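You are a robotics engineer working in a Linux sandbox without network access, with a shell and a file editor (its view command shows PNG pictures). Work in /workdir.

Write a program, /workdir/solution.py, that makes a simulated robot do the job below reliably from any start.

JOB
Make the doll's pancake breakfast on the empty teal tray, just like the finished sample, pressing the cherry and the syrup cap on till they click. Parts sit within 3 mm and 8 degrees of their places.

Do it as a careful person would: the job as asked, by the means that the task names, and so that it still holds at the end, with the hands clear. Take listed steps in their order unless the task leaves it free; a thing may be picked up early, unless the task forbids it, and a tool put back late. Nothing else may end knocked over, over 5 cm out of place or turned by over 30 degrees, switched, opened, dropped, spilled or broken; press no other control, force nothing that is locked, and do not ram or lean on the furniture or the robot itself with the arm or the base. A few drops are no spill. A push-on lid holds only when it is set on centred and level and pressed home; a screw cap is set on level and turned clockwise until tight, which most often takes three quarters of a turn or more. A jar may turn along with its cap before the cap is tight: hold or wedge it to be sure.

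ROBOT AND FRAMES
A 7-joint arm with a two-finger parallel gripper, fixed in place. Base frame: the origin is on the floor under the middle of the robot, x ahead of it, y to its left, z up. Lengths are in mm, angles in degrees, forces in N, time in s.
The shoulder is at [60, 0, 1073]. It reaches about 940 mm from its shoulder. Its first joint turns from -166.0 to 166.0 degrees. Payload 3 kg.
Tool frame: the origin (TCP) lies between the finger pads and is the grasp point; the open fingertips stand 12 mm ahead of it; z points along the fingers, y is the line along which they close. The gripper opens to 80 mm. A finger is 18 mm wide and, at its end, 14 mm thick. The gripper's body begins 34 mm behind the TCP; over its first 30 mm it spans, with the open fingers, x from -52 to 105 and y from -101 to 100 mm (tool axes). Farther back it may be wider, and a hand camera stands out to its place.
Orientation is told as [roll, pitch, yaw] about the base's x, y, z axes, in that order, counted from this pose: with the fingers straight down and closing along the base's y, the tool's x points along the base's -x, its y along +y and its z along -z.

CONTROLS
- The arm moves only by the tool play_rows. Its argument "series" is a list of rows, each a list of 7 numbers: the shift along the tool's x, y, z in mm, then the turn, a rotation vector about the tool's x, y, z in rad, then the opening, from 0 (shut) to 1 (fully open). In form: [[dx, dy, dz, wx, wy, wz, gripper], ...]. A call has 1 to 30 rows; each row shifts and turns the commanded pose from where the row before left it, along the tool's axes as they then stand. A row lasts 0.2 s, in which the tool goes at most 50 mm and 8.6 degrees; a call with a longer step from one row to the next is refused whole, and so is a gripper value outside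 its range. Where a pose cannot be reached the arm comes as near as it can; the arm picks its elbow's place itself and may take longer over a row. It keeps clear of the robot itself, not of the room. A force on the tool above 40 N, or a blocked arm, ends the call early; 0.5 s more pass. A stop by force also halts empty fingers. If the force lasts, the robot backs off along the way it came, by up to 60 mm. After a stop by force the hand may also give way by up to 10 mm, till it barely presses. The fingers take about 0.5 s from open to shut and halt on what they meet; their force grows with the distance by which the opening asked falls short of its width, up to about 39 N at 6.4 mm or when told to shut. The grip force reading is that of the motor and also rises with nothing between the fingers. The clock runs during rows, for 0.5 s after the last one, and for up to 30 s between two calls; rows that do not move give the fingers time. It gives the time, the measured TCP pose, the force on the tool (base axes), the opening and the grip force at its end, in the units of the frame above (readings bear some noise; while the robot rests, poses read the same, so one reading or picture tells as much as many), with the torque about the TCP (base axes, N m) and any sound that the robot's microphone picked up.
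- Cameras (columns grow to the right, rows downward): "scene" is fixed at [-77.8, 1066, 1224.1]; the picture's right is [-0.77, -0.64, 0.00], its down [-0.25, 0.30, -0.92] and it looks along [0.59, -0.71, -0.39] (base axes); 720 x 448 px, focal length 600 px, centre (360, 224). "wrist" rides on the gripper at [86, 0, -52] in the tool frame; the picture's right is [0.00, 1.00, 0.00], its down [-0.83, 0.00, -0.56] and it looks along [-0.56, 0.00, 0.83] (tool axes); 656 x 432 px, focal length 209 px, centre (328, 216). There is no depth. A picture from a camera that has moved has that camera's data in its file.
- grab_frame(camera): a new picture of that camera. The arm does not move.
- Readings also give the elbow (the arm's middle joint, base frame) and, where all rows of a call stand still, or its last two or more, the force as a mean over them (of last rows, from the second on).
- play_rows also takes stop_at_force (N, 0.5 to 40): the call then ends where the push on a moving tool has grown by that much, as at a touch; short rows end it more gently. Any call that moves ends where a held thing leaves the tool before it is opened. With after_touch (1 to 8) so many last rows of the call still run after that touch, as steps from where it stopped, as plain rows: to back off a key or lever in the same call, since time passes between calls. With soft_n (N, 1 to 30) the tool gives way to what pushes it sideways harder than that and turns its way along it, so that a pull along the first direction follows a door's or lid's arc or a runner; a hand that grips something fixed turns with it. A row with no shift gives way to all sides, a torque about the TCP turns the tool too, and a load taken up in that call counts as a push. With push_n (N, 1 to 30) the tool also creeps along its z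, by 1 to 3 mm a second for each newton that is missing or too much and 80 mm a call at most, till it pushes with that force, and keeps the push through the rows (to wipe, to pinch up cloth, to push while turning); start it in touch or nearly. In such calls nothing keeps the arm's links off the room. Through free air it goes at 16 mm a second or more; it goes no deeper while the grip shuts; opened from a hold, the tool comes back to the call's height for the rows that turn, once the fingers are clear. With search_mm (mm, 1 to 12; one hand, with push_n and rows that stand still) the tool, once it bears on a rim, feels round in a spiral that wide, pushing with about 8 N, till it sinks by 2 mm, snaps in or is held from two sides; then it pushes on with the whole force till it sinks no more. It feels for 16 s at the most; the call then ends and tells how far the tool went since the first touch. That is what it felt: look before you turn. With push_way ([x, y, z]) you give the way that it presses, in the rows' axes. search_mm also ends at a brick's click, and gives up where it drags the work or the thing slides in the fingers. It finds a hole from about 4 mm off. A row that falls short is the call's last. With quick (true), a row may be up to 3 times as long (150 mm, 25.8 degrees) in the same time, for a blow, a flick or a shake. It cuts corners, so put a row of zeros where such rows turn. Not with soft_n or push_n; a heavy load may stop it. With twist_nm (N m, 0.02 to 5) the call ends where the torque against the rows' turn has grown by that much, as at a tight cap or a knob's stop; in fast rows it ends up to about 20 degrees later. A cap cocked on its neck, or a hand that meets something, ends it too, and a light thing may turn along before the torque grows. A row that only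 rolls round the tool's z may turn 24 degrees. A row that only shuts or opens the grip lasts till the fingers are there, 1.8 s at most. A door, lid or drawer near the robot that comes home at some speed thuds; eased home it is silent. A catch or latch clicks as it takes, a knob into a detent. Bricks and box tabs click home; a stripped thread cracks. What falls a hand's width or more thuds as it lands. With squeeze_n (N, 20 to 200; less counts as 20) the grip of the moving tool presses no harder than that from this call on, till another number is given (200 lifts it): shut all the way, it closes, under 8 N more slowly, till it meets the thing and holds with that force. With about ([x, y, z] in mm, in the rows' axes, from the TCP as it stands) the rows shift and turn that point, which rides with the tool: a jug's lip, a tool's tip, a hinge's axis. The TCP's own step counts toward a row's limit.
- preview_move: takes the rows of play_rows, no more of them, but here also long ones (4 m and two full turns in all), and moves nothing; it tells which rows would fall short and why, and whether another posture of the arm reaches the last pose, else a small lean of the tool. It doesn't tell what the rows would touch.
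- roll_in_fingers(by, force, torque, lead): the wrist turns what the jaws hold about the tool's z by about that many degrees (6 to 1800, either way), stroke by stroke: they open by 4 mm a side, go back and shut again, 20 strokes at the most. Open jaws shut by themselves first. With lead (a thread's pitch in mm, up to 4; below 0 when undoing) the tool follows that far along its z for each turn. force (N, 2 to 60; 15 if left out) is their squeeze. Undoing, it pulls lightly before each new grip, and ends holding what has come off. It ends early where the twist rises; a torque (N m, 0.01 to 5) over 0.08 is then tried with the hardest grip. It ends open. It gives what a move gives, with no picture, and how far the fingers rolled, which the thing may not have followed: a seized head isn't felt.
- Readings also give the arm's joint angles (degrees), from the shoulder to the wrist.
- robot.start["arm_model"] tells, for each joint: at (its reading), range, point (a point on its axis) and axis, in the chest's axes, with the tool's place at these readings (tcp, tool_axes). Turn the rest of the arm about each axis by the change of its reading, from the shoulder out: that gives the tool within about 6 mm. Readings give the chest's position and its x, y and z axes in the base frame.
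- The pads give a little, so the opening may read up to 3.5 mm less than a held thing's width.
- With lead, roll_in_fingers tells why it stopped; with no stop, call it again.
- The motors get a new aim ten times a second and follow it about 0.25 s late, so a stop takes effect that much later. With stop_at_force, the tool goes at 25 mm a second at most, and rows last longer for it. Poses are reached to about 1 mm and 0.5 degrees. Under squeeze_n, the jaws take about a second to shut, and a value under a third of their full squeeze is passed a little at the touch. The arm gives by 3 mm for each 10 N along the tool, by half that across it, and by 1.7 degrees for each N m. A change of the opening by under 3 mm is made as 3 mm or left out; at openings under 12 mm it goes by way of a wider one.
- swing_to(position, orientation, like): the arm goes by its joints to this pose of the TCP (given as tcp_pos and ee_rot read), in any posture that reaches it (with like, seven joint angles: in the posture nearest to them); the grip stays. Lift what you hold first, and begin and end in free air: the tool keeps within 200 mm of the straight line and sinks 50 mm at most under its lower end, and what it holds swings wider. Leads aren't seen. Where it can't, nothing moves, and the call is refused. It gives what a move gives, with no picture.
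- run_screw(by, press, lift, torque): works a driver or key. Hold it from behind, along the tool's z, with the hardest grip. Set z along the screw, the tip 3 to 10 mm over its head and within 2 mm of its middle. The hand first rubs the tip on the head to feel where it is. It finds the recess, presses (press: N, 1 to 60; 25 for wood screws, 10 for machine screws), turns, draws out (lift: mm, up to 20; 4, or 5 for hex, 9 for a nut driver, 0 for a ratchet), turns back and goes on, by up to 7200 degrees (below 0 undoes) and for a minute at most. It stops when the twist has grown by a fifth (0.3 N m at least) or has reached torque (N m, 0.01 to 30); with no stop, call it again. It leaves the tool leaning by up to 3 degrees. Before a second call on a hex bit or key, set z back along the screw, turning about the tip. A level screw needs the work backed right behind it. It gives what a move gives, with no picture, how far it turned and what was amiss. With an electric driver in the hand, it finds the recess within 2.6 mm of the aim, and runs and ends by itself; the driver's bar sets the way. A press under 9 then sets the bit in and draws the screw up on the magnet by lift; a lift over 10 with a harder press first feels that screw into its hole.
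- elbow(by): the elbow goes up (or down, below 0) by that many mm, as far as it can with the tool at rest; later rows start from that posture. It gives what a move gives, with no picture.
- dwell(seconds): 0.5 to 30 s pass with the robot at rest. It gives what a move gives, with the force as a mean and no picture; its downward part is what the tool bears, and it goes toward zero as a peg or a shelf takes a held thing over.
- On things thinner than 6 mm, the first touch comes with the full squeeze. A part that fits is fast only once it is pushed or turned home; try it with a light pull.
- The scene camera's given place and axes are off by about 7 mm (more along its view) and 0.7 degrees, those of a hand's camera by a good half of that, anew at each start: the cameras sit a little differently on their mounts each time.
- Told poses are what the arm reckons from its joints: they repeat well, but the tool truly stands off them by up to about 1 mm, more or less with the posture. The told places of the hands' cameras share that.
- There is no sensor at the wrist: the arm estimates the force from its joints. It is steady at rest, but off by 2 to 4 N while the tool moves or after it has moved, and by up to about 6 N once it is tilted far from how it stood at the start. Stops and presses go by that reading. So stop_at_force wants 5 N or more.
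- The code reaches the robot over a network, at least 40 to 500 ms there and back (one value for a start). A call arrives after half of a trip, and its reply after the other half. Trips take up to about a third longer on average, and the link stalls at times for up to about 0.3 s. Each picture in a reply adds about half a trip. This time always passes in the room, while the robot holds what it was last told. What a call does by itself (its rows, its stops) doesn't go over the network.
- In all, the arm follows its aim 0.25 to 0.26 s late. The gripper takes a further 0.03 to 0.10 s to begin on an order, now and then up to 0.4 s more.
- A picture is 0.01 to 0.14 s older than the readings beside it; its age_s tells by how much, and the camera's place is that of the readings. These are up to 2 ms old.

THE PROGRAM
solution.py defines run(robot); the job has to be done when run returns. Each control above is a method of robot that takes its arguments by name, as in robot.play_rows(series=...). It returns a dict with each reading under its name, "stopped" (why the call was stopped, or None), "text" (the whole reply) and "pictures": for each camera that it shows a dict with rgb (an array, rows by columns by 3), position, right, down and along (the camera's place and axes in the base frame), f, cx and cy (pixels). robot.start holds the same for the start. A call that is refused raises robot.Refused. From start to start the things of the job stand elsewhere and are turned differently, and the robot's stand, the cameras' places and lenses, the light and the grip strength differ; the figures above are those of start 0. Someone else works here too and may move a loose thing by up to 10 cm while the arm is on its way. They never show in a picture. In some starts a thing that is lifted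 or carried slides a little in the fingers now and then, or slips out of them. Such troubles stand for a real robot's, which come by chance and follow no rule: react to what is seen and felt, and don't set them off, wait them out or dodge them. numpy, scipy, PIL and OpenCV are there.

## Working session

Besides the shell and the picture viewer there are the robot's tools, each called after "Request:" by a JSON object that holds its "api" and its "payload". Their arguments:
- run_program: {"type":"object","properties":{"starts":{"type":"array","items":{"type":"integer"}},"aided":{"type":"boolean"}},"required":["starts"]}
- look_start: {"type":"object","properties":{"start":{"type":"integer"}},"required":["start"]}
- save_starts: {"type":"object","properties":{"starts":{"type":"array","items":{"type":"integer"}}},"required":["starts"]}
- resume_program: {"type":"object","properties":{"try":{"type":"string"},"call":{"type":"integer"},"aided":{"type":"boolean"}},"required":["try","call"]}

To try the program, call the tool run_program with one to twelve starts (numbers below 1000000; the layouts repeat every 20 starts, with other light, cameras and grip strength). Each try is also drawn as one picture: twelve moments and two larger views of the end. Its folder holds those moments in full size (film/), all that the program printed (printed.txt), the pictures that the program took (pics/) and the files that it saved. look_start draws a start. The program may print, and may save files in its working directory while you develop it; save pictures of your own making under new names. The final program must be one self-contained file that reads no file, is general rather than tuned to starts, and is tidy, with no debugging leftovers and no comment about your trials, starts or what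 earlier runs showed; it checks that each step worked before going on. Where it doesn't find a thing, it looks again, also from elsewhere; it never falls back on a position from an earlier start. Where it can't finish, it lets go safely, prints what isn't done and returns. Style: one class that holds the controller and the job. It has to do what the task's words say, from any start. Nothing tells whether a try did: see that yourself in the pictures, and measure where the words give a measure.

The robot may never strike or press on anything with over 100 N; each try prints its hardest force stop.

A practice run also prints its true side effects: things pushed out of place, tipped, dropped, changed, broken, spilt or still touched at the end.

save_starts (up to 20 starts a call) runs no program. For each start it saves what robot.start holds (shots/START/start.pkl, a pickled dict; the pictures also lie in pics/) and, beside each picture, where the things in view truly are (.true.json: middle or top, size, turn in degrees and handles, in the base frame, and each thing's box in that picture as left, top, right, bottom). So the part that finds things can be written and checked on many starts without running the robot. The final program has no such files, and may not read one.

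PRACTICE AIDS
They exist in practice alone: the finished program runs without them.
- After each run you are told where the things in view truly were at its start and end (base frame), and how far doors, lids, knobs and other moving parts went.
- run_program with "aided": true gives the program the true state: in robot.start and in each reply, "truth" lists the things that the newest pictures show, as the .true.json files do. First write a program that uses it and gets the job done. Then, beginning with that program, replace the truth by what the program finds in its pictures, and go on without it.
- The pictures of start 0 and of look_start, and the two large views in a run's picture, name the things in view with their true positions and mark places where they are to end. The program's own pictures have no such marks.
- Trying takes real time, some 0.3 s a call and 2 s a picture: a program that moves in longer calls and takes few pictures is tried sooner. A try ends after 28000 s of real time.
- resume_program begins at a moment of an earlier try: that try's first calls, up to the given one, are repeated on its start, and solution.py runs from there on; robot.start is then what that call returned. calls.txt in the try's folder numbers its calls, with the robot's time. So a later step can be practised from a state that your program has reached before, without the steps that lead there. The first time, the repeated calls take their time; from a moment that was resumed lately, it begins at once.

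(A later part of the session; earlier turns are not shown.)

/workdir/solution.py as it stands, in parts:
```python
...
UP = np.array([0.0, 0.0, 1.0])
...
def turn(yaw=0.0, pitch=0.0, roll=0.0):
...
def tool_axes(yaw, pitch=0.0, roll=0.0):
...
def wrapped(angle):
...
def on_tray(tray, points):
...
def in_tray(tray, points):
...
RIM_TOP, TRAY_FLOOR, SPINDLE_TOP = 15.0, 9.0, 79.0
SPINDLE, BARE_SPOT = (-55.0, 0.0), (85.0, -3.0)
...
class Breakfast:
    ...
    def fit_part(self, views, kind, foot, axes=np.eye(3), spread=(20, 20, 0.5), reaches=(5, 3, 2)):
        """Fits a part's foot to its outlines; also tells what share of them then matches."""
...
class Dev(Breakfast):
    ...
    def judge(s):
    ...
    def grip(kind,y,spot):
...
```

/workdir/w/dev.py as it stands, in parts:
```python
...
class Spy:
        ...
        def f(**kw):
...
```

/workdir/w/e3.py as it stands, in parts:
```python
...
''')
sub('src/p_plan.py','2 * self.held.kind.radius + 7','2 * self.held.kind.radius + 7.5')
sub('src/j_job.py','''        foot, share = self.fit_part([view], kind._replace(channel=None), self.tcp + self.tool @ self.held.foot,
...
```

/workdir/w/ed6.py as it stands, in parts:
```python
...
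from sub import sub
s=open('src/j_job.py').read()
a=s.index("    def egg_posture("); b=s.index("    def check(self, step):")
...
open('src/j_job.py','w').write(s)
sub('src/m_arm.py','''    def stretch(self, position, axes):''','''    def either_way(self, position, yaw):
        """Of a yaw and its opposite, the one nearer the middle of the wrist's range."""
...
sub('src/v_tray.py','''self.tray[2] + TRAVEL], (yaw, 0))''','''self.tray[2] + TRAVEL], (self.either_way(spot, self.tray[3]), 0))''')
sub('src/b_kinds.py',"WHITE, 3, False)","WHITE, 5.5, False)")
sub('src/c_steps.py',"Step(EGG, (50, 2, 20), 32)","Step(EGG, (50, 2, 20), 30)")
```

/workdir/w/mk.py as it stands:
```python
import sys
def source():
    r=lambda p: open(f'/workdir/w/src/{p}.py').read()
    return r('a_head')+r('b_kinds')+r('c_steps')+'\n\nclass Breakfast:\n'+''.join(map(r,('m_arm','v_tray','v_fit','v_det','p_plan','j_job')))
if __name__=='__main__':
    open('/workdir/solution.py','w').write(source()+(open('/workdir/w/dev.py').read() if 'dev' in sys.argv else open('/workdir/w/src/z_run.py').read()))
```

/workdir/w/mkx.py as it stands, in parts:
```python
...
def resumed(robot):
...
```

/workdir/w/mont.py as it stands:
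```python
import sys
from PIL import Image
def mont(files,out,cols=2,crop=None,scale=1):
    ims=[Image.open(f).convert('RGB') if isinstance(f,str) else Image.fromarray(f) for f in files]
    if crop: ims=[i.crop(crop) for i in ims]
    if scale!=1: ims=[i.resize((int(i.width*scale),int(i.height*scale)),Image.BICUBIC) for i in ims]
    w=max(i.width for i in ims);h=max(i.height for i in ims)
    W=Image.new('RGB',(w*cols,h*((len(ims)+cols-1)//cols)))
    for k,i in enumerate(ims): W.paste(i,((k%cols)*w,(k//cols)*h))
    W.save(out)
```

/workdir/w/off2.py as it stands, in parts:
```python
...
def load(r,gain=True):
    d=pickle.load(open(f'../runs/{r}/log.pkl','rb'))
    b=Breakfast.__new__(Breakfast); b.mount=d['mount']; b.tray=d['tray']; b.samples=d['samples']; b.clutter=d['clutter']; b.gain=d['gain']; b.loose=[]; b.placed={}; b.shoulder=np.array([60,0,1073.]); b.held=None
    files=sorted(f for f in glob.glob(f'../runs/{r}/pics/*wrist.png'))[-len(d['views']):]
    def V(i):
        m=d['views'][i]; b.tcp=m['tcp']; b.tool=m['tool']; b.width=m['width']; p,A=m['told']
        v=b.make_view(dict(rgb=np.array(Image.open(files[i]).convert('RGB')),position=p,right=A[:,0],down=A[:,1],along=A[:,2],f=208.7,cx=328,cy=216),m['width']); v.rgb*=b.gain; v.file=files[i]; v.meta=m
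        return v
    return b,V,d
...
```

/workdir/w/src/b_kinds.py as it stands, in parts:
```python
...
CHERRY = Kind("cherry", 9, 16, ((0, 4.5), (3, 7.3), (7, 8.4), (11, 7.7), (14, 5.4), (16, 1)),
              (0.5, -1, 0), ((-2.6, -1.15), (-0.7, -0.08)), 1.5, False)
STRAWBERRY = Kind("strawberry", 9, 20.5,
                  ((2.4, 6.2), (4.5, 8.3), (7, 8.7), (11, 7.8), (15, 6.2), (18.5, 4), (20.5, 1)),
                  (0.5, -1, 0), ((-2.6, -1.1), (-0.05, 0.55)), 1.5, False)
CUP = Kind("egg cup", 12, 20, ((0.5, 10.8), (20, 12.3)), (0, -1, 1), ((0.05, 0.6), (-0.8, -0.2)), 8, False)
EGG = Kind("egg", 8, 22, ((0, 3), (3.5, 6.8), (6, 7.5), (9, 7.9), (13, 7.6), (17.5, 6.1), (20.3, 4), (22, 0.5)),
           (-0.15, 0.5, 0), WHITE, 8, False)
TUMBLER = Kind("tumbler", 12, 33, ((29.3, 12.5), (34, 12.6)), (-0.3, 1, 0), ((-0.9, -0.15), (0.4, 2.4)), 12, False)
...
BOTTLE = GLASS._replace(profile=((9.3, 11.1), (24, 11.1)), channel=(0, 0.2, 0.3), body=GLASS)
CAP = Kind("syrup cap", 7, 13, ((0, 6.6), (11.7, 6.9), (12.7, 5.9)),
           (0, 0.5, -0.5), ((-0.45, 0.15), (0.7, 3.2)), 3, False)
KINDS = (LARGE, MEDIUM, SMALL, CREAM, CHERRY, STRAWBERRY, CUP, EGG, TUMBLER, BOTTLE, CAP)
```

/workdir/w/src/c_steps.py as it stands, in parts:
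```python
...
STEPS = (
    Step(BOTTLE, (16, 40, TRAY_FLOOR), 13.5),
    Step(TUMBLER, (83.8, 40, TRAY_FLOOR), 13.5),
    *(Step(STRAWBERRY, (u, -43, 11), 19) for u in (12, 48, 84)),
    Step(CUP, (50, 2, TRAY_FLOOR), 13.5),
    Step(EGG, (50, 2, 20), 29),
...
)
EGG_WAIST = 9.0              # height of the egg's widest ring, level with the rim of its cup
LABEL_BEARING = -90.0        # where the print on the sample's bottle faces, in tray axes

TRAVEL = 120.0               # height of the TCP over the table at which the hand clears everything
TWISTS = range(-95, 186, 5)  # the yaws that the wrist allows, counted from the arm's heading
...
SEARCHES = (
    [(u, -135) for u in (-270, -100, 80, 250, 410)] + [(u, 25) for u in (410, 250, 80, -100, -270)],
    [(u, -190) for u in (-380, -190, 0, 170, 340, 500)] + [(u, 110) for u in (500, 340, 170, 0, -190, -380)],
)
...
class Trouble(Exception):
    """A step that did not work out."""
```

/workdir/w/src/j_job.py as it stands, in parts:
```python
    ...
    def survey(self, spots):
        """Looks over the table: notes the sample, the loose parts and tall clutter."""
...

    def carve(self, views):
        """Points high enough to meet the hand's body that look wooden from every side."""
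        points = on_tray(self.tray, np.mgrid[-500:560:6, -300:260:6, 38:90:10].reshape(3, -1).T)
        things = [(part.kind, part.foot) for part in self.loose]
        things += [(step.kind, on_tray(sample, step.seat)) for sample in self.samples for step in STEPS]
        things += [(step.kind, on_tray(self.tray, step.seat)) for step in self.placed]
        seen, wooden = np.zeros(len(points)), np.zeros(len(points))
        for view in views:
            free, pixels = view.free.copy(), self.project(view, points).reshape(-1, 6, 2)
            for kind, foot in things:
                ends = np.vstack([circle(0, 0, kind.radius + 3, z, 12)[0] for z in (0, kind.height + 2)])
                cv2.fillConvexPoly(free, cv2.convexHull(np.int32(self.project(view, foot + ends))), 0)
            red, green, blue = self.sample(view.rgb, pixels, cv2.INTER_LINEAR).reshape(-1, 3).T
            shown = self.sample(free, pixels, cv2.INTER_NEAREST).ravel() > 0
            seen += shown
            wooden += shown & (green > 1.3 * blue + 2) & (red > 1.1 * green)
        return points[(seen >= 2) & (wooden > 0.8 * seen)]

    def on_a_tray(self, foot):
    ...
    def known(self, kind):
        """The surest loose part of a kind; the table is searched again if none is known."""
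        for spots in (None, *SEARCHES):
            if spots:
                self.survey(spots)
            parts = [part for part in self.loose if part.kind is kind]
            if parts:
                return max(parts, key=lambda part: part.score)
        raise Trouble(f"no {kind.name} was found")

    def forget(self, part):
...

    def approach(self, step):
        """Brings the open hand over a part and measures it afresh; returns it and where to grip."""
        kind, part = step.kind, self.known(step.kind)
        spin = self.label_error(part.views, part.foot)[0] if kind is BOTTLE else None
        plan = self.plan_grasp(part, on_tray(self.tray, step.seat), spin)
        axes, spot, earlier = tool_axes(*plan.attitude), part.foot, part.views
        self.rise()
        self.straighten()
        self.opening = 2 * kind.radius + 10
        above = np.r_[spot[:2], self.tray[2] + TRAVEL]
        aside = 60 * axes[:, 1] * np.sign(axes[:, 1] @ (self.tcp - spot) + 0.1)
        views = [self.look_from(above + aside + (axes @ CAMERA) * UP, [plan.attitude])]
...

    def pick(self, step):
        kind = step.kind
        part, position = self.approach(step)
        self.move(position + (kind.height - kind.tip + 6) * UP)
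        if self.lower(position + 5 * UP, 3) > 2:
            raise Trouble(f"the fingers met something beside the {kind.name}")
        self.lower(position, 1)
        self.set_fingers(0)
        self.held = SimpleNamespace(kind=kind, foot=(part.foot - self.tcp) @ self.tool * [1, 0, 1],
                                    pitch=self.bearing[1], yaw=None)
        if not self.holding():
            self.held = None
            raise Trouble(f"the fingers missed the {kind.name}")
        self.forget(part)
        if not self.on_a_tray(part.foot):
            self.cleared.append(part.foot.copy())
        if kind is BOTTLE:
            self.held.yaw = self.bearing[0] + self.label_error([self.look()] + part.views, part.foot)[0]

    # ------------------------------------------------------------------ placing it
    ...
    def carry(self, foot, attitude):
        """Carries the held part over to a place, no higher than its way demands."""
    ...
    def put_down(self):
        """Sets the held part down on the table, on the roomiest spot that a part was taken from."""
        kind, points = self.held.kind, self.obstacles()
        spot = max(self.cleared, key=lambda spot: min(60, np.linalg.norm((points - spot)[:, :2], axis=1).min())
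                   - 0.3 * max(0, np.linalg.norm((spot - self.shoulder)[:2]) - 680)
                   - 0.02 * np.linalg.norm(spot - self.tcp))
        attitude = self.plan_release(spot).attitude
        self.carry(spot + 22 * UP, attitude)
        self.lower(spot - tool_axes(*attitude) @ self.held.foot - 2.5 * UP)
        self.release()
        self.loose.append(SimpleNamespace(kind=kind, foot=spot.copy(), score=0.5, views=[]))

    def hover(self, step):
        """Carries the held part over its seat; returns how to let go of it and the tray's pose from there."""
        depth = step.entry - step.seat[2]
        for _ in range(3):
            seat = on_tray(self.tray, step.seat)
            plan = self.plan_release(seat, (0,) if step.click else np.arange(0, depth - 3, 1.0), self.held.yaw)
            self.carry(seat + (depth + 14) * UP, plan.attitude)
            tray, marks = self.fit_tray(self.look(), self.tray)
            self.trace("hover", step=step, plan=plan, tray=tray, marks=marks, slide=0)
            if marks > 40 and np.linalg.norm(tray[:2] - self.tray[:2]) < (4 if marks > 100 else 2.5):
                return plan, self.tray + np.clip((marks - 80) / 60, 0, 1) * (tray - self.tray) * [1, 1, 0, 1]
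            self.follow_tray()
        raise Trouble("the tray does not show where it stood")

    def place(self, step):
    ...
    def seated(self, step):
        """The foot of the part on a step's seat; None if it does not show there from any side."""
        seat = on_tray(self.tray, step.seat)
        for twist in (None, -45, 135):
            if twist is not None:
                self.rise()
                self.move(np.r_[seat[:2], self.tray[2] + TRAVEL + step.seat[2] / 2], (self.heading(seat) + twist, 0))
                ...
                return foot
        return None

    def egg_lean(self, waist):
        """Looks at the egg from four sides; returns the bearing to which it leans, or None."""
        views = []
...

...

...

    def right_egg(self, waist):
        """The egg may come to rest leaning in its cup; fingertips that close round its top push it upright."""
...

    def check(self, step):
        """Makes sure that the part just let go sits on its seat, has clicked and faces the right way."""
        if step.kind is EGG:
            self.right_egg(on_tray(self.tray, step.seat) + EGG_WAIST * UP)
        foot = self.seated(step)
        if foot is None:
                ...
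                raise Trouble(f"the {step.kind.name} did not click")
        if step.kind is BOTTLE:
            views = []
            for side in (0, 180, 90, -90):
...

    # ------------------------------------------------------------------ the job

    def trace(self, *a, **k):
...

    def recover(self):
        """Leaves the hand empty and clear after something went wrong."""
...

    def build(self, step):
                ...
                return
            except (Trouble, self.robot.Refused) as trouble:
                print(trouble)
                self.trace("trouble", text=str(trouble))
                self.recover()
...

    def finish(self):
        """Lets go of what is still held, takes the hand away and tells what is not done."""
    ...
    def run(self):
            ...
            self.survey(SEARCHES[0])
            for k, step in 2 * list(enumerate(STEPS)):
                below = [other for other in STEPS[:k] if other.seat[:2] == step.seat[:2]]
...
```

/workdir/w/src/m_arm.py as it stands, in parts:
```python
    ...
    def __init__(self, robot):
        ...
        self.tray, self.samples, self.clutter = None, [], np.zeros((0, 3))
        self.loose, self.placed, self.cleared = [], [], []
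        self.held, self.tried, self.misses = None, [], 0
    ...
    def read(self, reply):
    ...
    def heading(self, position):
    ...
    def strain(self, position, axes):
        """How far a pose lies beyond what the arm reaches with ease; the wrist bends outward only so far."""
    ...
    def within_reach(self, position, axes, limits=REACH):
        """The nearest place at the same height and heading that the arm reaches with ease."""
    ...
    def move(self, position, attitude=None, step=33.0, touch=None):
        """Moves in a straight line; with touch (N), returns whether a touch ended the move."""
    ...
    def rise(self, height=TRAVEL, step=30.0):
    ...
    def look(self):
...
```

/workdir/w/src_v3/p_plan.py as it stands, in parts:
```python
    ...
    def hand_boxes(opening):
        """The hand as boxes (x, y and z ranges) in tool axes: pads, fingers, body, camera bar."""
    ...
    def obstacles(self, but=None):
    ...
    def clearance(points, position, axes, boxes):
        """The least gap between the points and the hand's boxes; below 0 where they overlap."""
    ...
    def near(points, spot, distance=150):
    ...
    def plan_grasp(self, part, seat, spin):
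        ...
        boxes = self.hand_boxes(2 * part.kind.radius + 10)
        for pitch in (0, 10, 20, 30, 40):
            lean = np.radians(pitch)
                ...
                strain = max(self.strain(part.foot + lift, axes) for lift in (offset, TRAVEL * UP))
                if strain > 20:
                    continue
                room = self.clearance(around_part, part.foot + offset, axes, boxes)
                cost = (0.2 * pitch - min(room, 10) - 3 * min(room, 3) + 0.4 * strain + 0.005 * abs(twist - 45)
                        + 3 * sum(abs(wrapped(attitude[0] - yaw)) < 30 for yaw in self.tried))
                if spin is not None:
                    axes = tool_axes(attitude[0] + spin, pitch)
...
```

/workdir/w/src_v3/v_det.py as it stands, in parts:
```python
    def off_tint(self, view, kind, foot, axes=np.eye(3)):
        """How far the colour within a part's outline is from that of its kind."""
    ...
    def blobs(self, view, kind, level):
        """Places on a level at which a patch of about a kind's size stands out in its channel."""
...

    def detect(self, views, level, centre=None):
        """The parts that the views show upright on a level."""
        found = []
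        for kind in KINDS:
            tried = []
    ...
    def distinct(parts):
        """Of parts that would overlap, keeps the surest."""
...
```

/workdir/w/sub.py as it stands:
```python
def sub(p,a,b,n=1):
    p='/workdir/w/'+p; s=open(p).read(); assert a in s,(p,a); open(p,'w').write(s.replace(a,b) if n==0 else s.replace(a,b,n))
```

View /workdir/w/a.png

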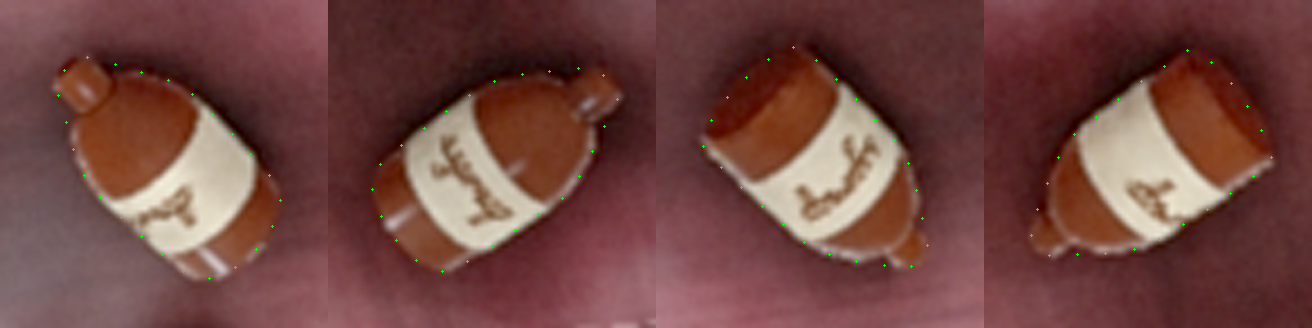

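```bash
cd /workdir/w; cat > src/r_fall.py <<'EOF'

    # ------------------------------------------------------------------ parts that lean or lie

    def look_round(self, position):
        """Turns the hand round at a position and takes a picture from each of four sides."""
        views = []
        for twist in sorted((-90, 0, 90, 180), reverse=bool(self.twist(position, self.bearing[0]) > 45)):
            attitude = (self.heading(position) + twist, 0)
            self.move(self.within_reach(position, tool_axes(*attitude)), attitude)
            views.append(self.look())
        return views

    def posture(self, views, kind, waist, leans):
        """Tries a part at these leans towards every bearing; returns the fit that matches best."""
        shape, height, fits = FALLEN[kind].shape._replace(channel=None), FALLEN[kind].waist, []
        for lean in leans:
            for bearing in range(0, 360, 400 // lean) if lean else [0]:
                axes = turn(bearing, lean)
                foot, share = self.fit_part(views, shape, waist - height * axes[:, 2], axes, (8, 8, 1), (6, 4, 2))
                fits.append(SimpleNamespace(score=share + 0.05 * (lean == 0), lean=lean, bearing=bearing,
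                                            foot=foot, waist=foot + height * axes[:, 2]))
        best = max(fits, key=lambda fit: fit.score)
        self.trace("posture", kind=kind, best=best, first=fits[0].score, other=max([0] + [fit.score for fit in fits if fit.lean and (not best.lean or abs(wrapped(fit.bearing - best.bearing)) > 60)]))
        return best

    def astray(self, kind, foot):
        """Whether a place is clear of all parts that are known."""
        return all(np.linalg.norm((foot - other)[:2]) > 0.8 * (kind.radius + other_kind.radius)
                   for other_kind, other in self.things())

    def find_fallen(self, views, kind, spot):
        """The posture of a part that lies on its side near a spot, or None."""
        ball, feet, fits = FALLEN[kind].shape._replace(profile=((kind.radius, kind.radius),)), [], []
        for view in views:
            for level in (0, TRAY_FLOOR + 1):
                feet += [foot for foot in self.blobs(view, ball, self.tray[2] + level)
                         if self.on_a_tray(foot) == bool(level) and np.linalg.norm((foot - spot)[:2]) < 130
                         and self.astray(kind, foot) and self.off_tint(view, ball, foot) < 0.3]
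        while feet:
            mates = np.linalg.norm(np.array(feet) - np.array(feet)[:, None], axis=2) < 10
            group = np.array(feet)[mates[mates.sum(axis=1).argmax()]]
            feet = [foot for foot in feet if np.linalg.norm(foot - group.mean(axis=0)) > 12]
            if len(group) > 1:
                fits.append(self.posture(views, kind, group.mean(axis=0) + kind.radius * UP, [FALLEN[kind].lean]))
        for fit in sorted(fits, key=lambda fit: -fit.score)[:3]:
            self.rise()
            self.move(np.r_[fit.waist[:2], self.aim[2]])
            height = 105 if np.linalg.norm(in_tray(self.tray, fit.waist)[:2] - SPINDLE) < 150 else 80
            fit = self.posture(self.look_round(fit.waist + height * UP), kind, fit.waist, [0, fit.lean])
            if fit.lean and fit.score > 0.55:
                return fit
        return None

    def take_tilted(self, kind, posture, pitches, depth):
        """Grips a part that leans or lies, its waist so deep ahead of the TCP.

        Returns whether the hand can then pitch far enough to put it down upright.
        """
        self.opening = 2 * kind.radius + 10
        points, boxes, plans = self.near(self.obstacles(), posture.waist), self.hand_boxes(self.opening), []
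        for yaw, way in ((posture.bearing + 180, 1), (posture.bearing, -1)):
            for pitch in pitches if TWISTS[0] <= self.twist(posture.waist, yaw) <= TWISTS[-1] else ():
                axes, upright = tool_axes(yaw, pitch), pitch + way * posture.lean
                position = posture.waist - depth * axes[:, 2]
                room, short = self.clearance(points, position, axes, boxes), abs(upright - np.clip(upright, *PITCHES))
                cost = min(short, 30) + 0.1 * abs(pitch) + 8 * max(0, 4 - room) + 2 * self.strain(position, axes)
                plans.append(SimpleNamespace(cost=cost, room=room, attitude=(yaw, pitch), position=position,
                                             stands=short < 26, pitch=np.clip(upright, *PITCHES)))
        plan = min(plans, key=lambda plan: plan.cost)
        self.trace("tilted", plan=plan)
        if plan.room < -2:
            raise Trouble(f"there is no room to take the {kind.name}")
        self.rise()
        self.move(np.r_[plan.position[:2], self.aim[2]], plan.attitude)
        self.grip(kind, posture.foot if plan.stands else posture.waist - kind.radius * UP, plan.position)
        if plan.stands:
            self.held.pitch = plan.pitch
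        return plan.stands

    def rescue(self, kind, spot):
        """Seeks a part round the spot where it was lost, on the tray too, and stands it up if it has toppled."""
        for _ in range(3):
            self.rise()
            views = self.look_round(np.r_[spot[:2], self.tray[2] + TRAVEL])
            found = [part for level in (TRAY_FLOOR, TRAY_FLOOR + 2, TRAY_FLOOR + 4)
                     for part in self.detect(views, self.tray[2] + level, spot, [kind])
                     if self.on_a_tray(part.foot) and self.astray(kind, part.foot) and part.score > 0.6]
            self.loose += self.distinct(found)
            posture = self.find_fallen(views, kind, spot) if kind in FALLEN and not found else None
            if posture is None:
                return
            stands = self.take_tilted(kind, posture, (PITCHES[0], -25, 0, 44, PITCHES[1]), 9)
            self.put_down()
            if stands:
                return
            spot = self.loose.pop().foot
EOF
cat > ed7.py <<'EOF'
from sub import sub
s=open('src/j_job.py').read()
a=s.index("    def egg_lean("); b=s.index("    def check(self, step):")
s=s[:a]+s[b:]
a=s.index("\n    # ------------------------------------------------------------------ the job")
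open('src/j_job.py','w').write(s[:a]); open('src/k_run.py','w').write(s[a:])
sub('mk.py',"'j_job')","'j_job','r_fall','k_run')")
sub('src/j_job.py','''            self.right_egg(on_tray(self.tray, step.seat) + EGG_WAIST * UP)
''','''            waist = on_tray(self.tray, step.seat) + FALLEN[EGG].waist * UP
            posture = self.posture(self.look_round(waist + 66 * UP), EGG, waist, (0, 22, 38))
            if posture.lean and posture.score > 0.6:
                posture.waist[2] = waist[2]
                self.take_tilted(EGG, posture, [0], 12.3)
                raise Trouble("the egg leans in its cup")
''')
sub('src/c_steps.py',"EGG_WAIST = 9.0              # height of the egg's widest ring, level with the rim of its cup\n","")
sub('src/c_steps.py',"REACH = ","PITCHES = (-34.0, 53.0)      # between these pitches the fingertips still reach the table\nREACH = ")
sub('src/b_kinds.py',"EGG, TUMBLER, BOTTLE, CAP)\n",'''EGG, TUMBLER, BOTTLE, CAP)

# The kinds that can topple. lean: how far over one then lies. waist: how far from its foot
# it is then gripped. shape: its whole outline, with the colour that shows at its waist.
Fallen = namedtuple("Fallen", "lean waist shape")
FALLEN = {
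    EGG: Fallen(95, 9, EGG),
    CUP: Fallen(86, 10, CUP),
    CAP: Fallen(90, 7, CAP),
    TUMBLER: Fallen(88, 16, TUMBLER._replace(profile=((0, 11.1), (34, 12.6)))),
    STRAWBERRY: Fallen(109, 8, STRAWBERRY._replace(profile=(
        (0, 7.2), (2.5, 8.7), (6, 9.4), (8, 9.3), (12, 8), (15.5, 6.7), (18.5, 4.3), (20.6, 1.8)))),
    BOTTLE: Fallen(90, 17, BOTTLE._replace(body=None, tint=((-0.45, 0.05), (0.1, 0.6)), profile=(
        (0, 11.2), (10, 11.6), (24.5, 11.4), (29, 9.9), (41.5, 3.5)))),
}
''')
# things()
sub('src/j_job.py','''        things = [(part.kind, part.foot) for part in self.loose]
        things += [(step.kind, on_tray(sample, step.seat)) for sample in self.samples for step in STEPS]
        things += [(step.kind, on_tray(self.tray, step.seat)) for step in self.placed]
''','')
sub('src/j_job.py',"for kind, foot in things:","for kind, foot in self.things():")
sub('src/j_job.py','''    def carve(self, views):''','''    def things(self):
        """The kind and foot of every part whose place is known."""
        return ([(part.kind, part.foot) for part in self.loose]
                + [(step.kind, on_tray(self.tray, step.seat)) for step in self.placed]
                + [(step.kind, on_tray(sample, step.seat)) for sample in self.samples for step in STEPS])

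    def carve(self, views):''')
sub('src/j_job.py','''        raise Trouble(f"no {kind.name} was found")
''','''        return None
''')
sub('src/j_job.py','''"""The surest loose part of a kind; the table is searched again if none is known."""''','''"""The surest loose part of a kind, or None; the table is searched again if none is known."""''')
sub('src/j_job.py','''    def approach(self, step):''','''    def approach(self, step, part):''')
sub('src/j_job.py','''        kind, part = step.kind, self.known(step.kind)
''','''        kind = step.kind
''')
sub('src/j_job.py','''    def pick(self, step):
        kind = step.kind
        part, position = self.approach(step)
        self.move(position + (kind.height - kind.tip + 6) * UP)
''','''    def grip(self, kind, foot, position):
        """Brings the open fingers down to a position and shuts them on the part with this foot."""
        self.move(position + (kind.height - kind.tip + 6) * UP)
''')
sub('src/j_job.py','''foot=(part.foot - self.tcp) @ self.tool * [1, 0, 1],''','''foot=(foot - self.tcp) @ self.tool * [1, 0, 1],''')
sub('src/j_job.py','''            raise Trouble(f"the fingers missed the {kind.name}")
        self.forget(part)
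''','''            raise Trouble(f"the fingers missed the {kind.name}")

    def pick(self, step, part):
        part, position = self.approach(step, part)
        self.grip(step.kind, part.foot, position)
        self.forget(part)
''')
sub('src/j_job.py','''        if kind is BOTTLE:
            self.held.yaw''','''        if step.kind is BOTTLE:
            self.held.yaw''')
sub('src/j_job.py','''        spot = max(self.cleared, key=lambda spot: min(60, np.linalg.norm((points - spot)[:, :2], axis=1).min())
                   - 0.3 * max(0, np.linalg.norm((spot - self.shoulder)[:2]) - 680)
                   - 0.02 * np.linalg.norm(spot - self.tcp))
''','''        spot = max(self.cleared, key=lambda spot: min(110, np.linalg.norm((points - spot)[:, :2], axis=1).min())
                   - 0.3 * max(0, abs(np.linalg.norm((spot - self.shoulder)[:2]) - 550) - 90)
                   - 0.02 * np.linalg.norm(spot - self.tcp))
''')
sub('src/j_job.py','''self.held.yaw)
            self.carry(''','''self.held.yaw)
            if plan.room < -1:
                raise Trouble(f"the hand has no room at the seat of the {step.kind.name}")
            self.carry(''')
sub('src/v_det.py','''    def detect(self, views, level, centre=None):
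        """The parts that the views show upright on a level."""
        found = []
        for kind in KINDS:''','''    def detect(self, views, level, centre=None, kinds=KINDS):
        """The parts that the views show upright on a level."""
        found = []
        for kind in kinds:''')
sub('src/p_plan.py',"for pitch in (0, 10, 20, 30, 40):","for pitch in (0, 10, 20, 30, 40, 50):")
sub('src/p_plan.py',"if strain > 20:","if strain > 30:")
sub('src/p_plan.py',"+ 0.4 * strain + 0.005 * abs(twist - 45)\n                        + 3 * sum","+ 0.4 * strain\n                        + 2 * max(0, strain - 20) + 0.005 * abs(twist - 45)\n                        + 3 * sum")
sub('src/m_arm.py',"self.loose, self.placed, self.cleared = [], [], []","self.loose, self.placed, self.cleared, self.mishaps = [], [], [], []")
# the job
s=open('src/k_run.py').read()
a=s.index("    def recover("); b=s.index("    def finish(")
s=s[:a]+'''    def recover(self, trouble):
        """Tells what went wrong, and leaves the hand empty and clear."""
        print(trouble)
        self.trace("trouble", text=str(trouble))
        for last in (False, False, True):
            try:
                self.bearing = self.attitude()
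                if self.held:
                    self.put_down()
                return self.rise()
            except (Trouble, self.robot.Refused):
                if last:
                    raise

    def due(self, step):
        """Whether a step is still to do and all that lies under its part is there."""
        return step not in self.placed and all(
            other in self.placed for other in STEPS[:STEPS.index(step)] if other.seat[:2] == step.seat[:2])

    def build(self, step):
        """Brings a part onto its seat; after a mishap it begins anew."""
        self.tried, self.misses = [], 0
        for _ in range(7):
            try:
                part = self.known(step.kind)
                if part is None:
                    return print(f"no {step.kind.name} was found")
                self.pick(step, part)
                self.place(step)
                self.check(step)
                return self.placed.append(step)
            except (Trouble, self.robot.Refused) as trouble:
                self.mishaps.append((step.kind, self.tcp))
                self.recover(trouble)

    def retrieve(self, step):
        """Goes back to where things went wrong with a missing part, till one of its kind stands again."""
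        for kind, spot in self.mishaps[::-1]:
            if kind is step.kind and not any(part.kind is kind for part in self.loose):
                try:
                    self.rescue(kind, spot)
                except (Trouble, self.robot.Refused) as trouble:
                    self.mishaps.append((kind, self.tcp))
                    self.recover(trouble)

'''+s[b:]
a=s.index("            for k, step in 2 * list"); b=s.index("        except (Trouble, self.robot.Refused) as trouble:\n            print(trouble)\n        self.finish()")
s=s[:a]+'''            for task in (self.build, self.retrieve, self.build, self.retrieve, self.build):
                for step in filter(self.due, STEPS):
                    task(step)
'''+s[b:]
open('src/k_run.py','w').write(s)
EOF
python ed7.py; cat > x10.py <<'EOF'
def run(robot):
    b=resumed(robot); b.placed=[STEPS[2]]; b.cleared=[np.r_[p,760.] for p in ((453,271),(273,309),(253,409),(650,258),(683,182),(547,203),(678,92))]
    b.mishaps=[(BOTTLE,np.array([500,290,800.])),(TUMBLER,np.array([660,150,800.])),(STRAWBERRY,np.array([500,240,800.])),(STRAWBERRY,np.array([300,310,800.])),(EGG,np.array([640,220,800.]))]
    b.survey(SEARCHES[0]); b.loose=[p for p in b.loose if p.kind is not CHERRY]
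    known=b.known
    b.known=lambda kind: known(kind) if any(p.kind is kind for p in b.loose) else None
    try:
        for task in (b.build,b.retrieve)*2+(b.build,):
            for step in filter(b.due,STEPS): task(step)
        b.finish(); b.judge()
    finally:
        pickle.dump(dict(views=b.views,mount=b.mount,gain=b.gain,tray=b.tray,samples=b.samples,clutter=b.clutter),open('log.pkl','wb'))
EOF
python mkx.py 023_start2084 x10.py; python -c "import ast;ast.parse(open('/workdir/solution.py').read())"; tail -3 ../runs/034_start2084/calls.txt; head -3 ../runs/034_start2084/calls.txt
```

```text
502 1093.0 s grab_frame
503 1100.0 s play_rows
504 1100.2 s grab_frame
1 3.3 s play_rows
2 3.6 s grab_frame
3 6.0 s play_rows
```

Request:
{"api": "resume_program", "payload": {"try": "034_start2084", "call": 504, "aided": true}}

```text
start 2084: the program ran to its end; ended at 2492 s after 646 calls; force stops 0; side effects: none; picture: runs/035_start2084/film.png
truly, at the start (base frame, mm): doll breakfast tray middle [382.0, 439.0, 799.0], turned -45.0 degrees; large foam pancake middle [300.0, 583.0, 764.0], turned -30.0 degrees; large foam pancake middle [619.0, 46.0, 764.0], turned 35.0 degrees; medium foam pancake middle [377.0, 229.0, 764.0], turned 138.0 degrees; medium foam pancake middle [213.0, 505.0, 764.0], turned 54.0 degrees; small foam pancake middle [517.0, 331.0, 764.0], turned -69.0 degrees; small foam pancake middle [446.0, 172.0, 764.0], turned 36.0 degrees; foam cream swirl middle [198.0, 384.0, 765.0], turned -79.0 degrees; toy strawberry middle [453.0, 271.0, 770.0], turned -35.0 degrees; toy strawberry middle [273.0, 309.0, 770.0], turned 145.0 degrees; toy strawberry middle [253.0, 409.0, 770.0], turned 52.0 degrees; doll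 egg cup middle [650.0, 258.0, 770.0], turned -177.0 degrees; toy egg middle [683.0, 182.0, 771.0], turned 34.0 degrees; toy juice tumbler middle [547.0, 203.0, 776.0], turned 3.0 degrees; toy syrup bottle middle [678.0, 92.0, 781.0], turned -76.0 degrees; toy cherry middle [145.0, 482.0, 768.0], turned -87.0 degrees
truly, at the end (base frame, mm): doll breakfast tray middle [381.0, 439.0, 799.0], turned -44.0 degrees; large foam pancake middle [342.0, 478.0, 785.0], turned 0.0 degrees; large foam pancake middle [342.0, 478.0, 777.0], turned 109.0 degrees; medium foam pancake middle [342.0, 478.0, 801.0], turned -46.0 degrees; medium foam pancake middle [342.0, 478.0, 793.0], turned 60.0 degrees; small foam pancake middle [342.0, 478.0, 817.0], turned -15.0 degrees; small foam pancake middle [342.0, 478.0, 809.0], turned 164.0 degrees; foam cream swirl middle [341.0, 478.0, 826.0], turned -76.0 degrees; toy strawberry middle [360.0, 400.0, 781.0], turned 115.0 degrees; toy strawberry middle [385.0, 375.0, 781.0], turned 110.0 degrees; toy strawberry middle [411.0, 350.0, 781.0], turned 76.0 degrees; doll egg cup middle [418.0, 405.0, 779.0], turned -116.0 degrees; toy egg middle [618.0, 47.0, 767.0], turned -130.0 degrees; toy juice tumbler middle [469.0, 408.0, 785.0], turned 5.0 degrees; toy syrup bottle middle [421.0, 457.0, 790.0], turned -48.0 degrees; toy cherry middle [342.0, 477.0, 839.0], turned 125.0 degrees
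no syrup bottle was found
no tumbler was found
no strawberry was found
no strawberry was found
no egg was found
the cherry did not click
no cherry was found
the arm was held up (out of reach)
there is no room to take the strawberry
there is no room to take the strawberry
the bottle's label faces the wrong way
no strawberry was found
no egg was found
no cherry was found
no egg was found
no cherry was found
Not done: egg, cherry
JUDGE ['egg 411 t95', 'cherry 1 t90'] 411.2 t=2491 pics=165
```

```bash
cd /workdir/runs/035_start2084; grep -nE "posture|tilted|trouble|press|grasp" trace.txt | cut -c1-210 | tail -n +9; grep -n "out of reach" moves.txt | cut -c1-300
```

```text
50:[182 p42 t1445] grasp kind=cherry at=[122.9,468.3,759.7] score=0.60 room=38.50 att=(127.36,0)
55:[198 p45 t1475] press left=4.39 clicked=False
56:[200 p45 t1479] press left=-0.11 clicked=False
57:[208 p45 t1493] top press left=3.45 clicked=False
58:[209 p45 t1497] top press left=0.25 clicked=False
59:[210 p45 t1500] top press left=-1.75 clicked=False
61:[217 p46 t1513] top press left=1.12 clicked=False
62:[218 p46 t1517] top press left=-1.18 clicked=False
63:[219 p46 t1518] top press left=-2.28 clicked=False
64:[220 p46 t1520] trouble text=the cherry did not click
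65:[229 p50 t1539] posture kind=syrup bottle best={score=0.62 lean=90 bearing=160 foot=[500.3,253.4,771.1] waist=[484.3,259.2,771.1]} first=0.25 other=0.45
66:[229 p50 t1539] posture kind=syrup bottle best={score=0.28 lean=90 bearing=228 foot=[429.9,348.3,778.4] waist=[418.5,335.6,778.4]} first=0.18 other=0.25
67:[238 p54 t1561] posture kind=syrup bottle best={score=0.65 lean=90 bearing=160 foot=[500.4,253.5,771.3] waist=[484.5,259.3,771.3]} first=0.31 other=0.43
68:[238 p54 t1561] tilted plan={cost=6.40 room=10.00 attitude=(340,-34.00) position=[479.7,261.0,778.7] stands=True pitch=53.00}
69:[260 p58 t1616] posture kind=tumbler best={score=0.66 lean=88 bearing=288 foot=[675.8,139.3,771.1] waist=[680.8,124.1,771.6]} first=0.17 other=0.52
70:[260 p58 t1616] posture kind=tumbler best={score=0.35 lean=88 bearing=112 foot=[693.9,88.5,771.4] waist=[687.9,103.4,772.0]} first=0.17 other=0.31
71:[269 p62 t1638] posture kind=tumbler best={score=0.61 lean=88 bearing=288 foot=[675.9,139.1,770.7] waist=[680.8,123.9,771.3]} first=0.27 other=0.36
72:[269 p62 t1638] tilted plan={cost=4.40 room=9.48 attitude=(468,-34.00) position=[682.4,119.1,778.8] stands=True pitch=53.00}
73:[292 p66 t1697] posture kind=strawberry best={score=0.89 lean=109 bearing=93 foot=[273.9,275.3,770.9] waist=[273.5,282.8,768.3]} first=0.31 other=0.52
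74:[292 p66 t1697] posture kind=strawberry best={score=0.31 lean=109 bearing=279 foot=[291.2,280.1,771.8] waist=[292.4,272.6,769.2]} first=0.22 other=0.30
75:[292 p66 t1697] posture kind=strawberry best={score=0.30 lean=109 bearing=276 foot=[253.0,303.4,768.8] waist=[253.7,295.9,766.2]} first=0.23 other=0.29
76:[292 p66 t1697] posture kind=strawberry best={score=0.34 lean=109 bearing=27 foot=[292.2,295.9,774.5] waist=[299.0,299.4,771.9]} first=0.27 other=0.34
77:[293 p66 t1716] trouble text=the arm was held up (out of reach)
78:[301 p70 t1730] posture kind=strawberry best={score=0.84 lean=109 bearing=78 foot=[517.7,203.1,771.1] waist=[519.3,210.5,768.5]} first=0.27 other=0.55
79:[301 p70 t1730] posture kind=strawberry best={score=0.34 lean=109 bearing=354 foot=[511.4,197.6,774.8] waist=[518.9,196.8,772.2]} first=0.32 other=0.32
80:[301 p70 t1730] posture kind=strawberry best={score=0.28 lean=109 bearing=24 foot=[427.8,320.3,772.5] waist=[434.7,323.4,769.9]} first=0.22 other=0.25
81:[310 p74 t1760] posture kind=strawberry best={score=0.85 lean=109 bearing=84 foot=[518.6,202.9,771.0] waist=[519.4,210.4,768.4]} first=0.49 other=0.47
82:[310 p74 t1760] tilted plan={cost=107.02 room=-5.97 attitude=(84,53.00) position=[520.2,217.6,773.8] stands=True pitch=-34.00}
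83:[310 p74 t1760] trouble text=there is no room to take the strawberry
84:[319 p78 t1780] posture kind=strawberry best={score=0.83 lean=109 bearing=78 foot=[517.7,203.1,771.2] waist=[519.3,210.5,768.6]} first=0.35 other=0.52
85:[319 p78 t1780] posture kind=strawberry best={score=0.30 lean=109 bearing=306 foot=[514.9,207.3,771.3] waist=[519.4,201.2,768.7]} first=0.21 other=0.29
86:[328 p82 t1804] posture kind=strawberry best={score=0.83 lean=109 bearing=81 foot=[518.1,203.0,770.9] waist=[519.3,210.5,768.3]} first=0.55 other=0.48
87:[328 p82 t1804] tilted plan={cost=106.59 room=-5.91 attitude=(81,53.00) position=[520.4,217.6,773.7] stands=True pitch=-34.00}
88:[328 p82 t1804] trouble text=there is no room to take the strawberry
89:[337 p86 t1825] posture kind=strawberry best={score=0.89 lean=109 bearing=96 foot=[274.3,275.3,771.1] waist=[273.6,282.8,768.5]} first=0.31 other=0.54
90:[337 p86 t1825] posture kind=strawberry best={score=0.29 lean=109 bearing=144 foot=[300.6,276.1,772.6] waist=[294.5,280.5,770.0]} first=0.23 other=0.28
91:[337 p86 t1825] posture kind=strawberry best={score=0.29 lean=109 bearing=228 foot=[253.5,311.6,771.5] waist=[248.5,306.0,768.9]} first=0.23 other=0.28
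92:[337 p86 t1825] posture kind=strawberry best={score=0.29 lean=109 bearing=222 foot=[282.1,276.0,770.9] waist=[276.5,270.9,768.3]} first=0.23 other=0.28
93:[346 p90 t1858] posture kind=strawberry best={score=0.92 lean=109 bearing=102 foot=[275.2,275.4,771.3] waist=[273.6,282.8,768.7]} first=0.51 other=0.51
94:[346 p90 t1858] tilted plan={cost=45.50 room=1.72 attitude=(102,53.00) position=[272.1,289.8,774.1] stands=True pitch=-34.00}
95:[369 p94 t1919] posture kind=egg best={score=0.99 lean=95 bearing=184 foot=[670.4,189.9,768.5] waist=[661.5,189.2,767.7]} first=0.87 other=0.87
96:[378 p98 t1938] posture kind=egg best={score=0.99 lean=95 bearing=184 foot=[670.6,190.0,768.6] waist=[661.7,189.4,767.8]} first=0.52 other=0.81
97:[378 p98 t1938] tilted plan={cost=30.00 room=13.12 attitude=(364,0) position=[661.7,189.4,776.8] stands=False pitch=53.00}
98:[399 p102 t1986] posture kind=egg best={score=0.98 lean=95 bearing=120 foot=[622.9,38.5,768.5] waist=[618.4,46.3,767.7]} first=0.26 other=0.91
99:[408 p106 t2006] posture kind=egg best={score=0.98 lean=95 bearing=116 foot=[622.1,38.2,768.6] waist=[618.2,46.3,767.8]} first=0.46 other=0.87
100:[408 p106 t2006] tilted plan={cost=30.00 room=18.33 attitude=(296,0) position=[618.2,46.3,776.8] stands=False pitch=53.00}
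101:[429 p110 t2048] posture kind=egg best={score=0.97 lean=95 bearing=120 foot=[623.5,38.6,768.4] waist=[619.0,46.3,767.6]} first=0.27 other=0.90
102:[438 p114 t2067] posture kind=egg best={score=0.97 lean=95 bearing=120 foot=[623.5,38.5,768.5] waist=[619.0,46.2,767.8]} first=0.43 other=0.87
103:[438 p114 t2067] tilted plan={cost=30.00 room=14.99 attitude=(300,0) position=[619.0,46.2,776.8] stands=False pitch=53.00}
105:[459 p118 t2111] grasp kind=syrup bottle at=[547.0,203.0,760.0] score=0.50 room=50.00 att=(-2.38,0)
118:[488 p126 t2167] trouble text=the bottle's label faces the wrong way
120:[489 p126 t2169] grasp kind=syrup bottle at=[420.7,456.7,768.4] score=1.00 room=2.76 att=(126.70,0)
129:[511 p132 t2203] grasp kind=tumbler at=[650.0,257.3,759.7] score=0.73 room=50.00 att=(68.56,0)
135:[531 p136 t2238] grasp kind=strawberry at=[123.3,468.0,759.7] score=0.50 room=38.70 att=(127.30,0)
141:[553 p140 t2278] grasp kind=syrup cap at=[310.2,287.8,759.7] score=0.94 room=34.08 att=(93.99,0)
146:[571 p143 t2314] press left=1.24 clicked=True
148:[584 p148 t2336] posture kind=strawberry best={score=0.90 lean=109 bearing=84 foot=[518.6,203.0,771.1] waist=[519.4,210.5,768.5]} first=0.31 other=0.53
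149:[584 p148 t2336] posture kind=strawberry best={score=0.37 lean=109 bearing=33 foot=[429.8,122.5,769.8] waist=[436.2,126.6,767.2]} first=0.27 other=0.33
150:[584 p148 t2336] posture kind=strawberry best={score=0.34 lean=109 bearing=204 foot=[417.0,154.2,768.1] waist=[410.1,151.1,765.5]} first=0.17 other=0.28
151:[584 p148 t2336] posture kind=strawberry best={score=0.32 lean=109 bearing=357 foot=[511.2,202.0,773.8] waist=[518.7,201.6,771.2]} first=0.23 other=0.29
152:[584 p148 t2336] posture kind=strawberry best={score=0.39 lean=109 bearing=228 foot=[466.0,107.2,770.7] waist=[460.9,101.5,768.1]} first=0.36 other=0.36
153:[593 p152 t2374] posture kind=strawberry best={score=0.84 lean=109 bearing=78 foot=[517.7,203.1,771.1] waist=[519.3,210.5,768.5]} first=0.51 other=0.48
154:[593 p152 t2374] tilted plan={cost=27.30 room=29.08 attitude=(78,53.00) position=[520.8,217.5,773.9] stands=True pitch=-34.00}
155:[623 p160 t2445] grasp kind=strawberry at=[546.5,204.3,759.7] score=0.50 room=50.00 att=(67.77,0)
11:21 0 None 1156.3 [193.9, 586.6, 911.2] [-0.1, 19.9, -102.8] [-0.1, -1.6, -2.2] 79.9 0.0 q 160.3 elbow None ['out of reach, approached as far as the arm can: row 1'] [] 
227:293 3 None 1716.1 [285.6, 294.9, 879.8] [0.0, -0.2, -127.9] [0.1, 0.0, -2.6] 32.2 0.0 q -102.9  None ['out of reach, approached as far as the arm can: row 2 (row 2: joint 1, 7 at its end (1 is at the shoulder); short by 17.0 mm and 0.0 degrees)'] [] 
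342:460 0 None 2114.7 [340.7, 476.4, 880.0] [0.0, 0.1, -120.5] [-0.7, -0.8, -3.3] 23.7 0.0 q 19.7 elbow None ['out of reach, approached as far as the arm can: row 1'] [] 
397:533 0 None 2240.7 [469.2, 408.2, 879.9] [-0.1, -0.1, -15.0] [-0.8, 1.0, -2.5] 31.8 0.0 q -21.3 elbow None ['out of reach, approached as far as the arm can: row 1'] [] 
415:555 0 None 2281.5 [384.5, 374.3, 879.7] [0.0, 0.0, -45.9] [-0.2, 0.0, -3.2] 26.3 0.2 q -31.8 elbow None ['out of reach, approached as far as the arm can: row 1'] [] 
464:624 0 None 2447.6 [342.0, 477.3, 879.9] [0.0, 0.0, -30.4] [-1.4, 0.3, -1.2] 25.9 0.0 q -34.8 elbow None ['out of reach, approached as far as the arm can: row 1'] [] 
```

```bash
cd /workdir/w; cat > u24.py <<'EOF'
from off2 import *
b,V,d=load('035_start2084'); b.trace=lambda *a,**k:None
c=b.clutter; print(len(c)); 
from scipy.cluster.hierarchy import fclusterdata
lab=fclusterdata(c[:,:2],15,'distance')
for l in set(lab): print(c[lab==l].mean(0).round(),(lab==l).sum(),c[lab==l][:,2].max())
for tag,ids,kind,w in (('tumb',range(54,58),TUMBLER,[680.8,124.1,772]),('tumb',range(58,62),TUMBLER,[680.8,124.1,772]),('bott',range(46,50),BOTTLE,[489,259,771]),('egg',range(90,94),EGG,[664,189,768]),('str',range(62,66),STRAWBERRY,[275,286,769])):
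    vs=[V(i) for i in ids]; f=FALLEN[kind]
    for reaches in ((6,4,2),(9,5,2),(12,7,4,2)):
        out=[]
        for be in range(0,360,4):
            ax=turn(be,f.lean); foot,sh=b.fit_part(vs,f.shape._replace(channel=None),np.array(w)-f.waist*ax[:,2],ax,(8,8,1),reaches); out.append((round(float(sh),2),be,(foot+f.waist*ax[:,2]).round(1).tolist()))
        out.sort(reverse=True); print(tag,reaches,out[0],[o[:2] for o in out if abs(wrapped(o[1]-out[0][1]))>60][0])
EOF
python u24.py
```

```text
59
[675. 122. 798.] 3 797.65
[373. 656. 817.] 56 837.65
tumb (6, 4, 2) (0.3, 264, [680.4, 123.8, 769.7]) (0.29, 196)
tumb (9, 5, 2) (0.34, 72, [683.0, 129.3, 771.6]) (0.31, 260)
tumb (12, 7, 4, 2) (0.3, 244, [682.6, 134.1, 774.9]) (0.3, 0)
tumb (6, 4, 2) (0.32, 32, [681.0, 122.9, 771.0]) (0.31, 220)
tumb (9, 5, 2) (0.31, 36, [681.4, 122.0, 770.5]) (0.28, 184)
tumb (12, 7, 4, 2) (0.3, 40, [681.7, 121.4, 770.8]) (0.28, 216)
bott (6, 4, 2) (0.33, 168, [491.1, 259.9, 768.5]) (0.31, 336)
bott (9, 5, 2) (0.32, 336, [488.6, 260.7, 767.5]) (0.31, 184)
bott (12, 7, 4, 2) (0.36, 192, [502.9, 261.4, 771.2]) (0.32, 24)
egg (6, 4, 2) (0.36, 72, [664.7, 185.6, 767.8]) (0.34, 156)
egg (9, 5, 2) (0.38, 72, [664.7, 185.6, 767.4]) (0.34, 260)
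egg (12, 7, 4, 2) (0.38, 72, [664.7, 185.6, 767.7]) (0.34, 260)
str (6, 4, 2) (0.31, 132, [276.3, 283.5, 769.9]) (0.3, 256)
str (9, 5, 2) (0.31, 256, [271.3, 289.1, 771.7]) (0.3, 92)
str (12, 7, 4, 2) (0.31, 244, [271.0, 289.0, 771.2]) (0.29, 356)
```

```bash
cd /workdir/w; ls ../runs/035_start2084/pics/*wrist.png | wc -l; ls ../runs/035_start2084/pics/*wrist.png | sed 's/.*\///' | awk 'NR<8 || NR%25==0' | tr '\n' ' '; python -c "
import pickle; d=pickle.load(open('../runs/035_start2084/log.pkl','rb')); print(len(d['views']),[v['n'] for v in d['views']][:8],d['views'][-1]['n'])"; ls ../runs/035_start2084/pics/*wrist.png | sed 's/.*\///' | sort -n | tail -2
```

```text
166
1001_wrist.png 1005_wrist.png 1007_wrist.png 1009_wrist.png 1011_wrist.png 1026_wrist.png 1028_wrist.png 1091_wrist.png 1197_wrist.png 625_wrist.png 750_wrist.png 866_wrist.png 938_wrist.png 165 [2, 4, 6, 8, 10, 12, 14, 16] 646
1219_wrist.png
1222_wrist.png
```

```bash
cd /workdir/w; python - <<'EOF'
from sub import sub
sub('off2.py',"files=sorted(f for f in glob.glob(f'../runs/{r}/pics/*wrist.png'))","files=sorted(glob.glob(f'../runs/{r}/pics/*wrist.png'),key=lambda f:int(f.split('/')[-1].split('_')[0]))")
EOF
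python u24.py | tail -15
```

```text
tumb (6, 4, 2) (0.97, 288, [682.5, 118.6, 771.8]) (0.52, 112)
tumb (9, 5, 2) (0.97, 288, [682.5, 118.6, 771.7]) (0.69, 104)
tumb (12, 7, 4, 2) (0.97, 288, [682.5, 118.6, 771.7]) (0.69, 104)
tumb (6, 4, 2) (0.61, 288, [680.8, 123.9, 771.3]) (0.36, 112)
tumb (9, 5, 2) (0.96, 288, [682.5, 118.6, 771.6]) (0.36, 112)
tumb (12, 7, 4, 2) (0.96, 288, [682.4, 118.6, 771.6]) (0.52, 112)
bott (6, 4, 2) (0.62, 164, [484.5, 259.1, 770.9]) (0.43, 344)
bott (9, 5, 2) (0.62, 164, [484.5, 259.1, 770.9]) (0.45, 344)
bott (12, 7, 4, 2) (0.62, 164, [484.5, 259.1, 770.9]) (0.45, 344)
egg (6, 4, 2) (0.99, 184, [661.5, 189.2, 767.7]) (0.88, 0)
egg (9, 5, 2) (0.99, 184, [661.5, 189.2, 767.7]) (0.87, 0)
egg (12, 7, 4, 2) (0.99, 184, [661.5, 189.2, 767.7]) (0.87, 0)
str (6, 4, 2) (0.89, 96, [273.6, 282.8, 768.3]) (0.52, 336)
str (9, 5, 2) (0.89, 96, [273.6, 282.8, 768.3]) (0.52, 196)
str (12, 7, 4, 2) (0.89, 96, [273.6, 282.8, 768.3]) (0.52, 196)
```

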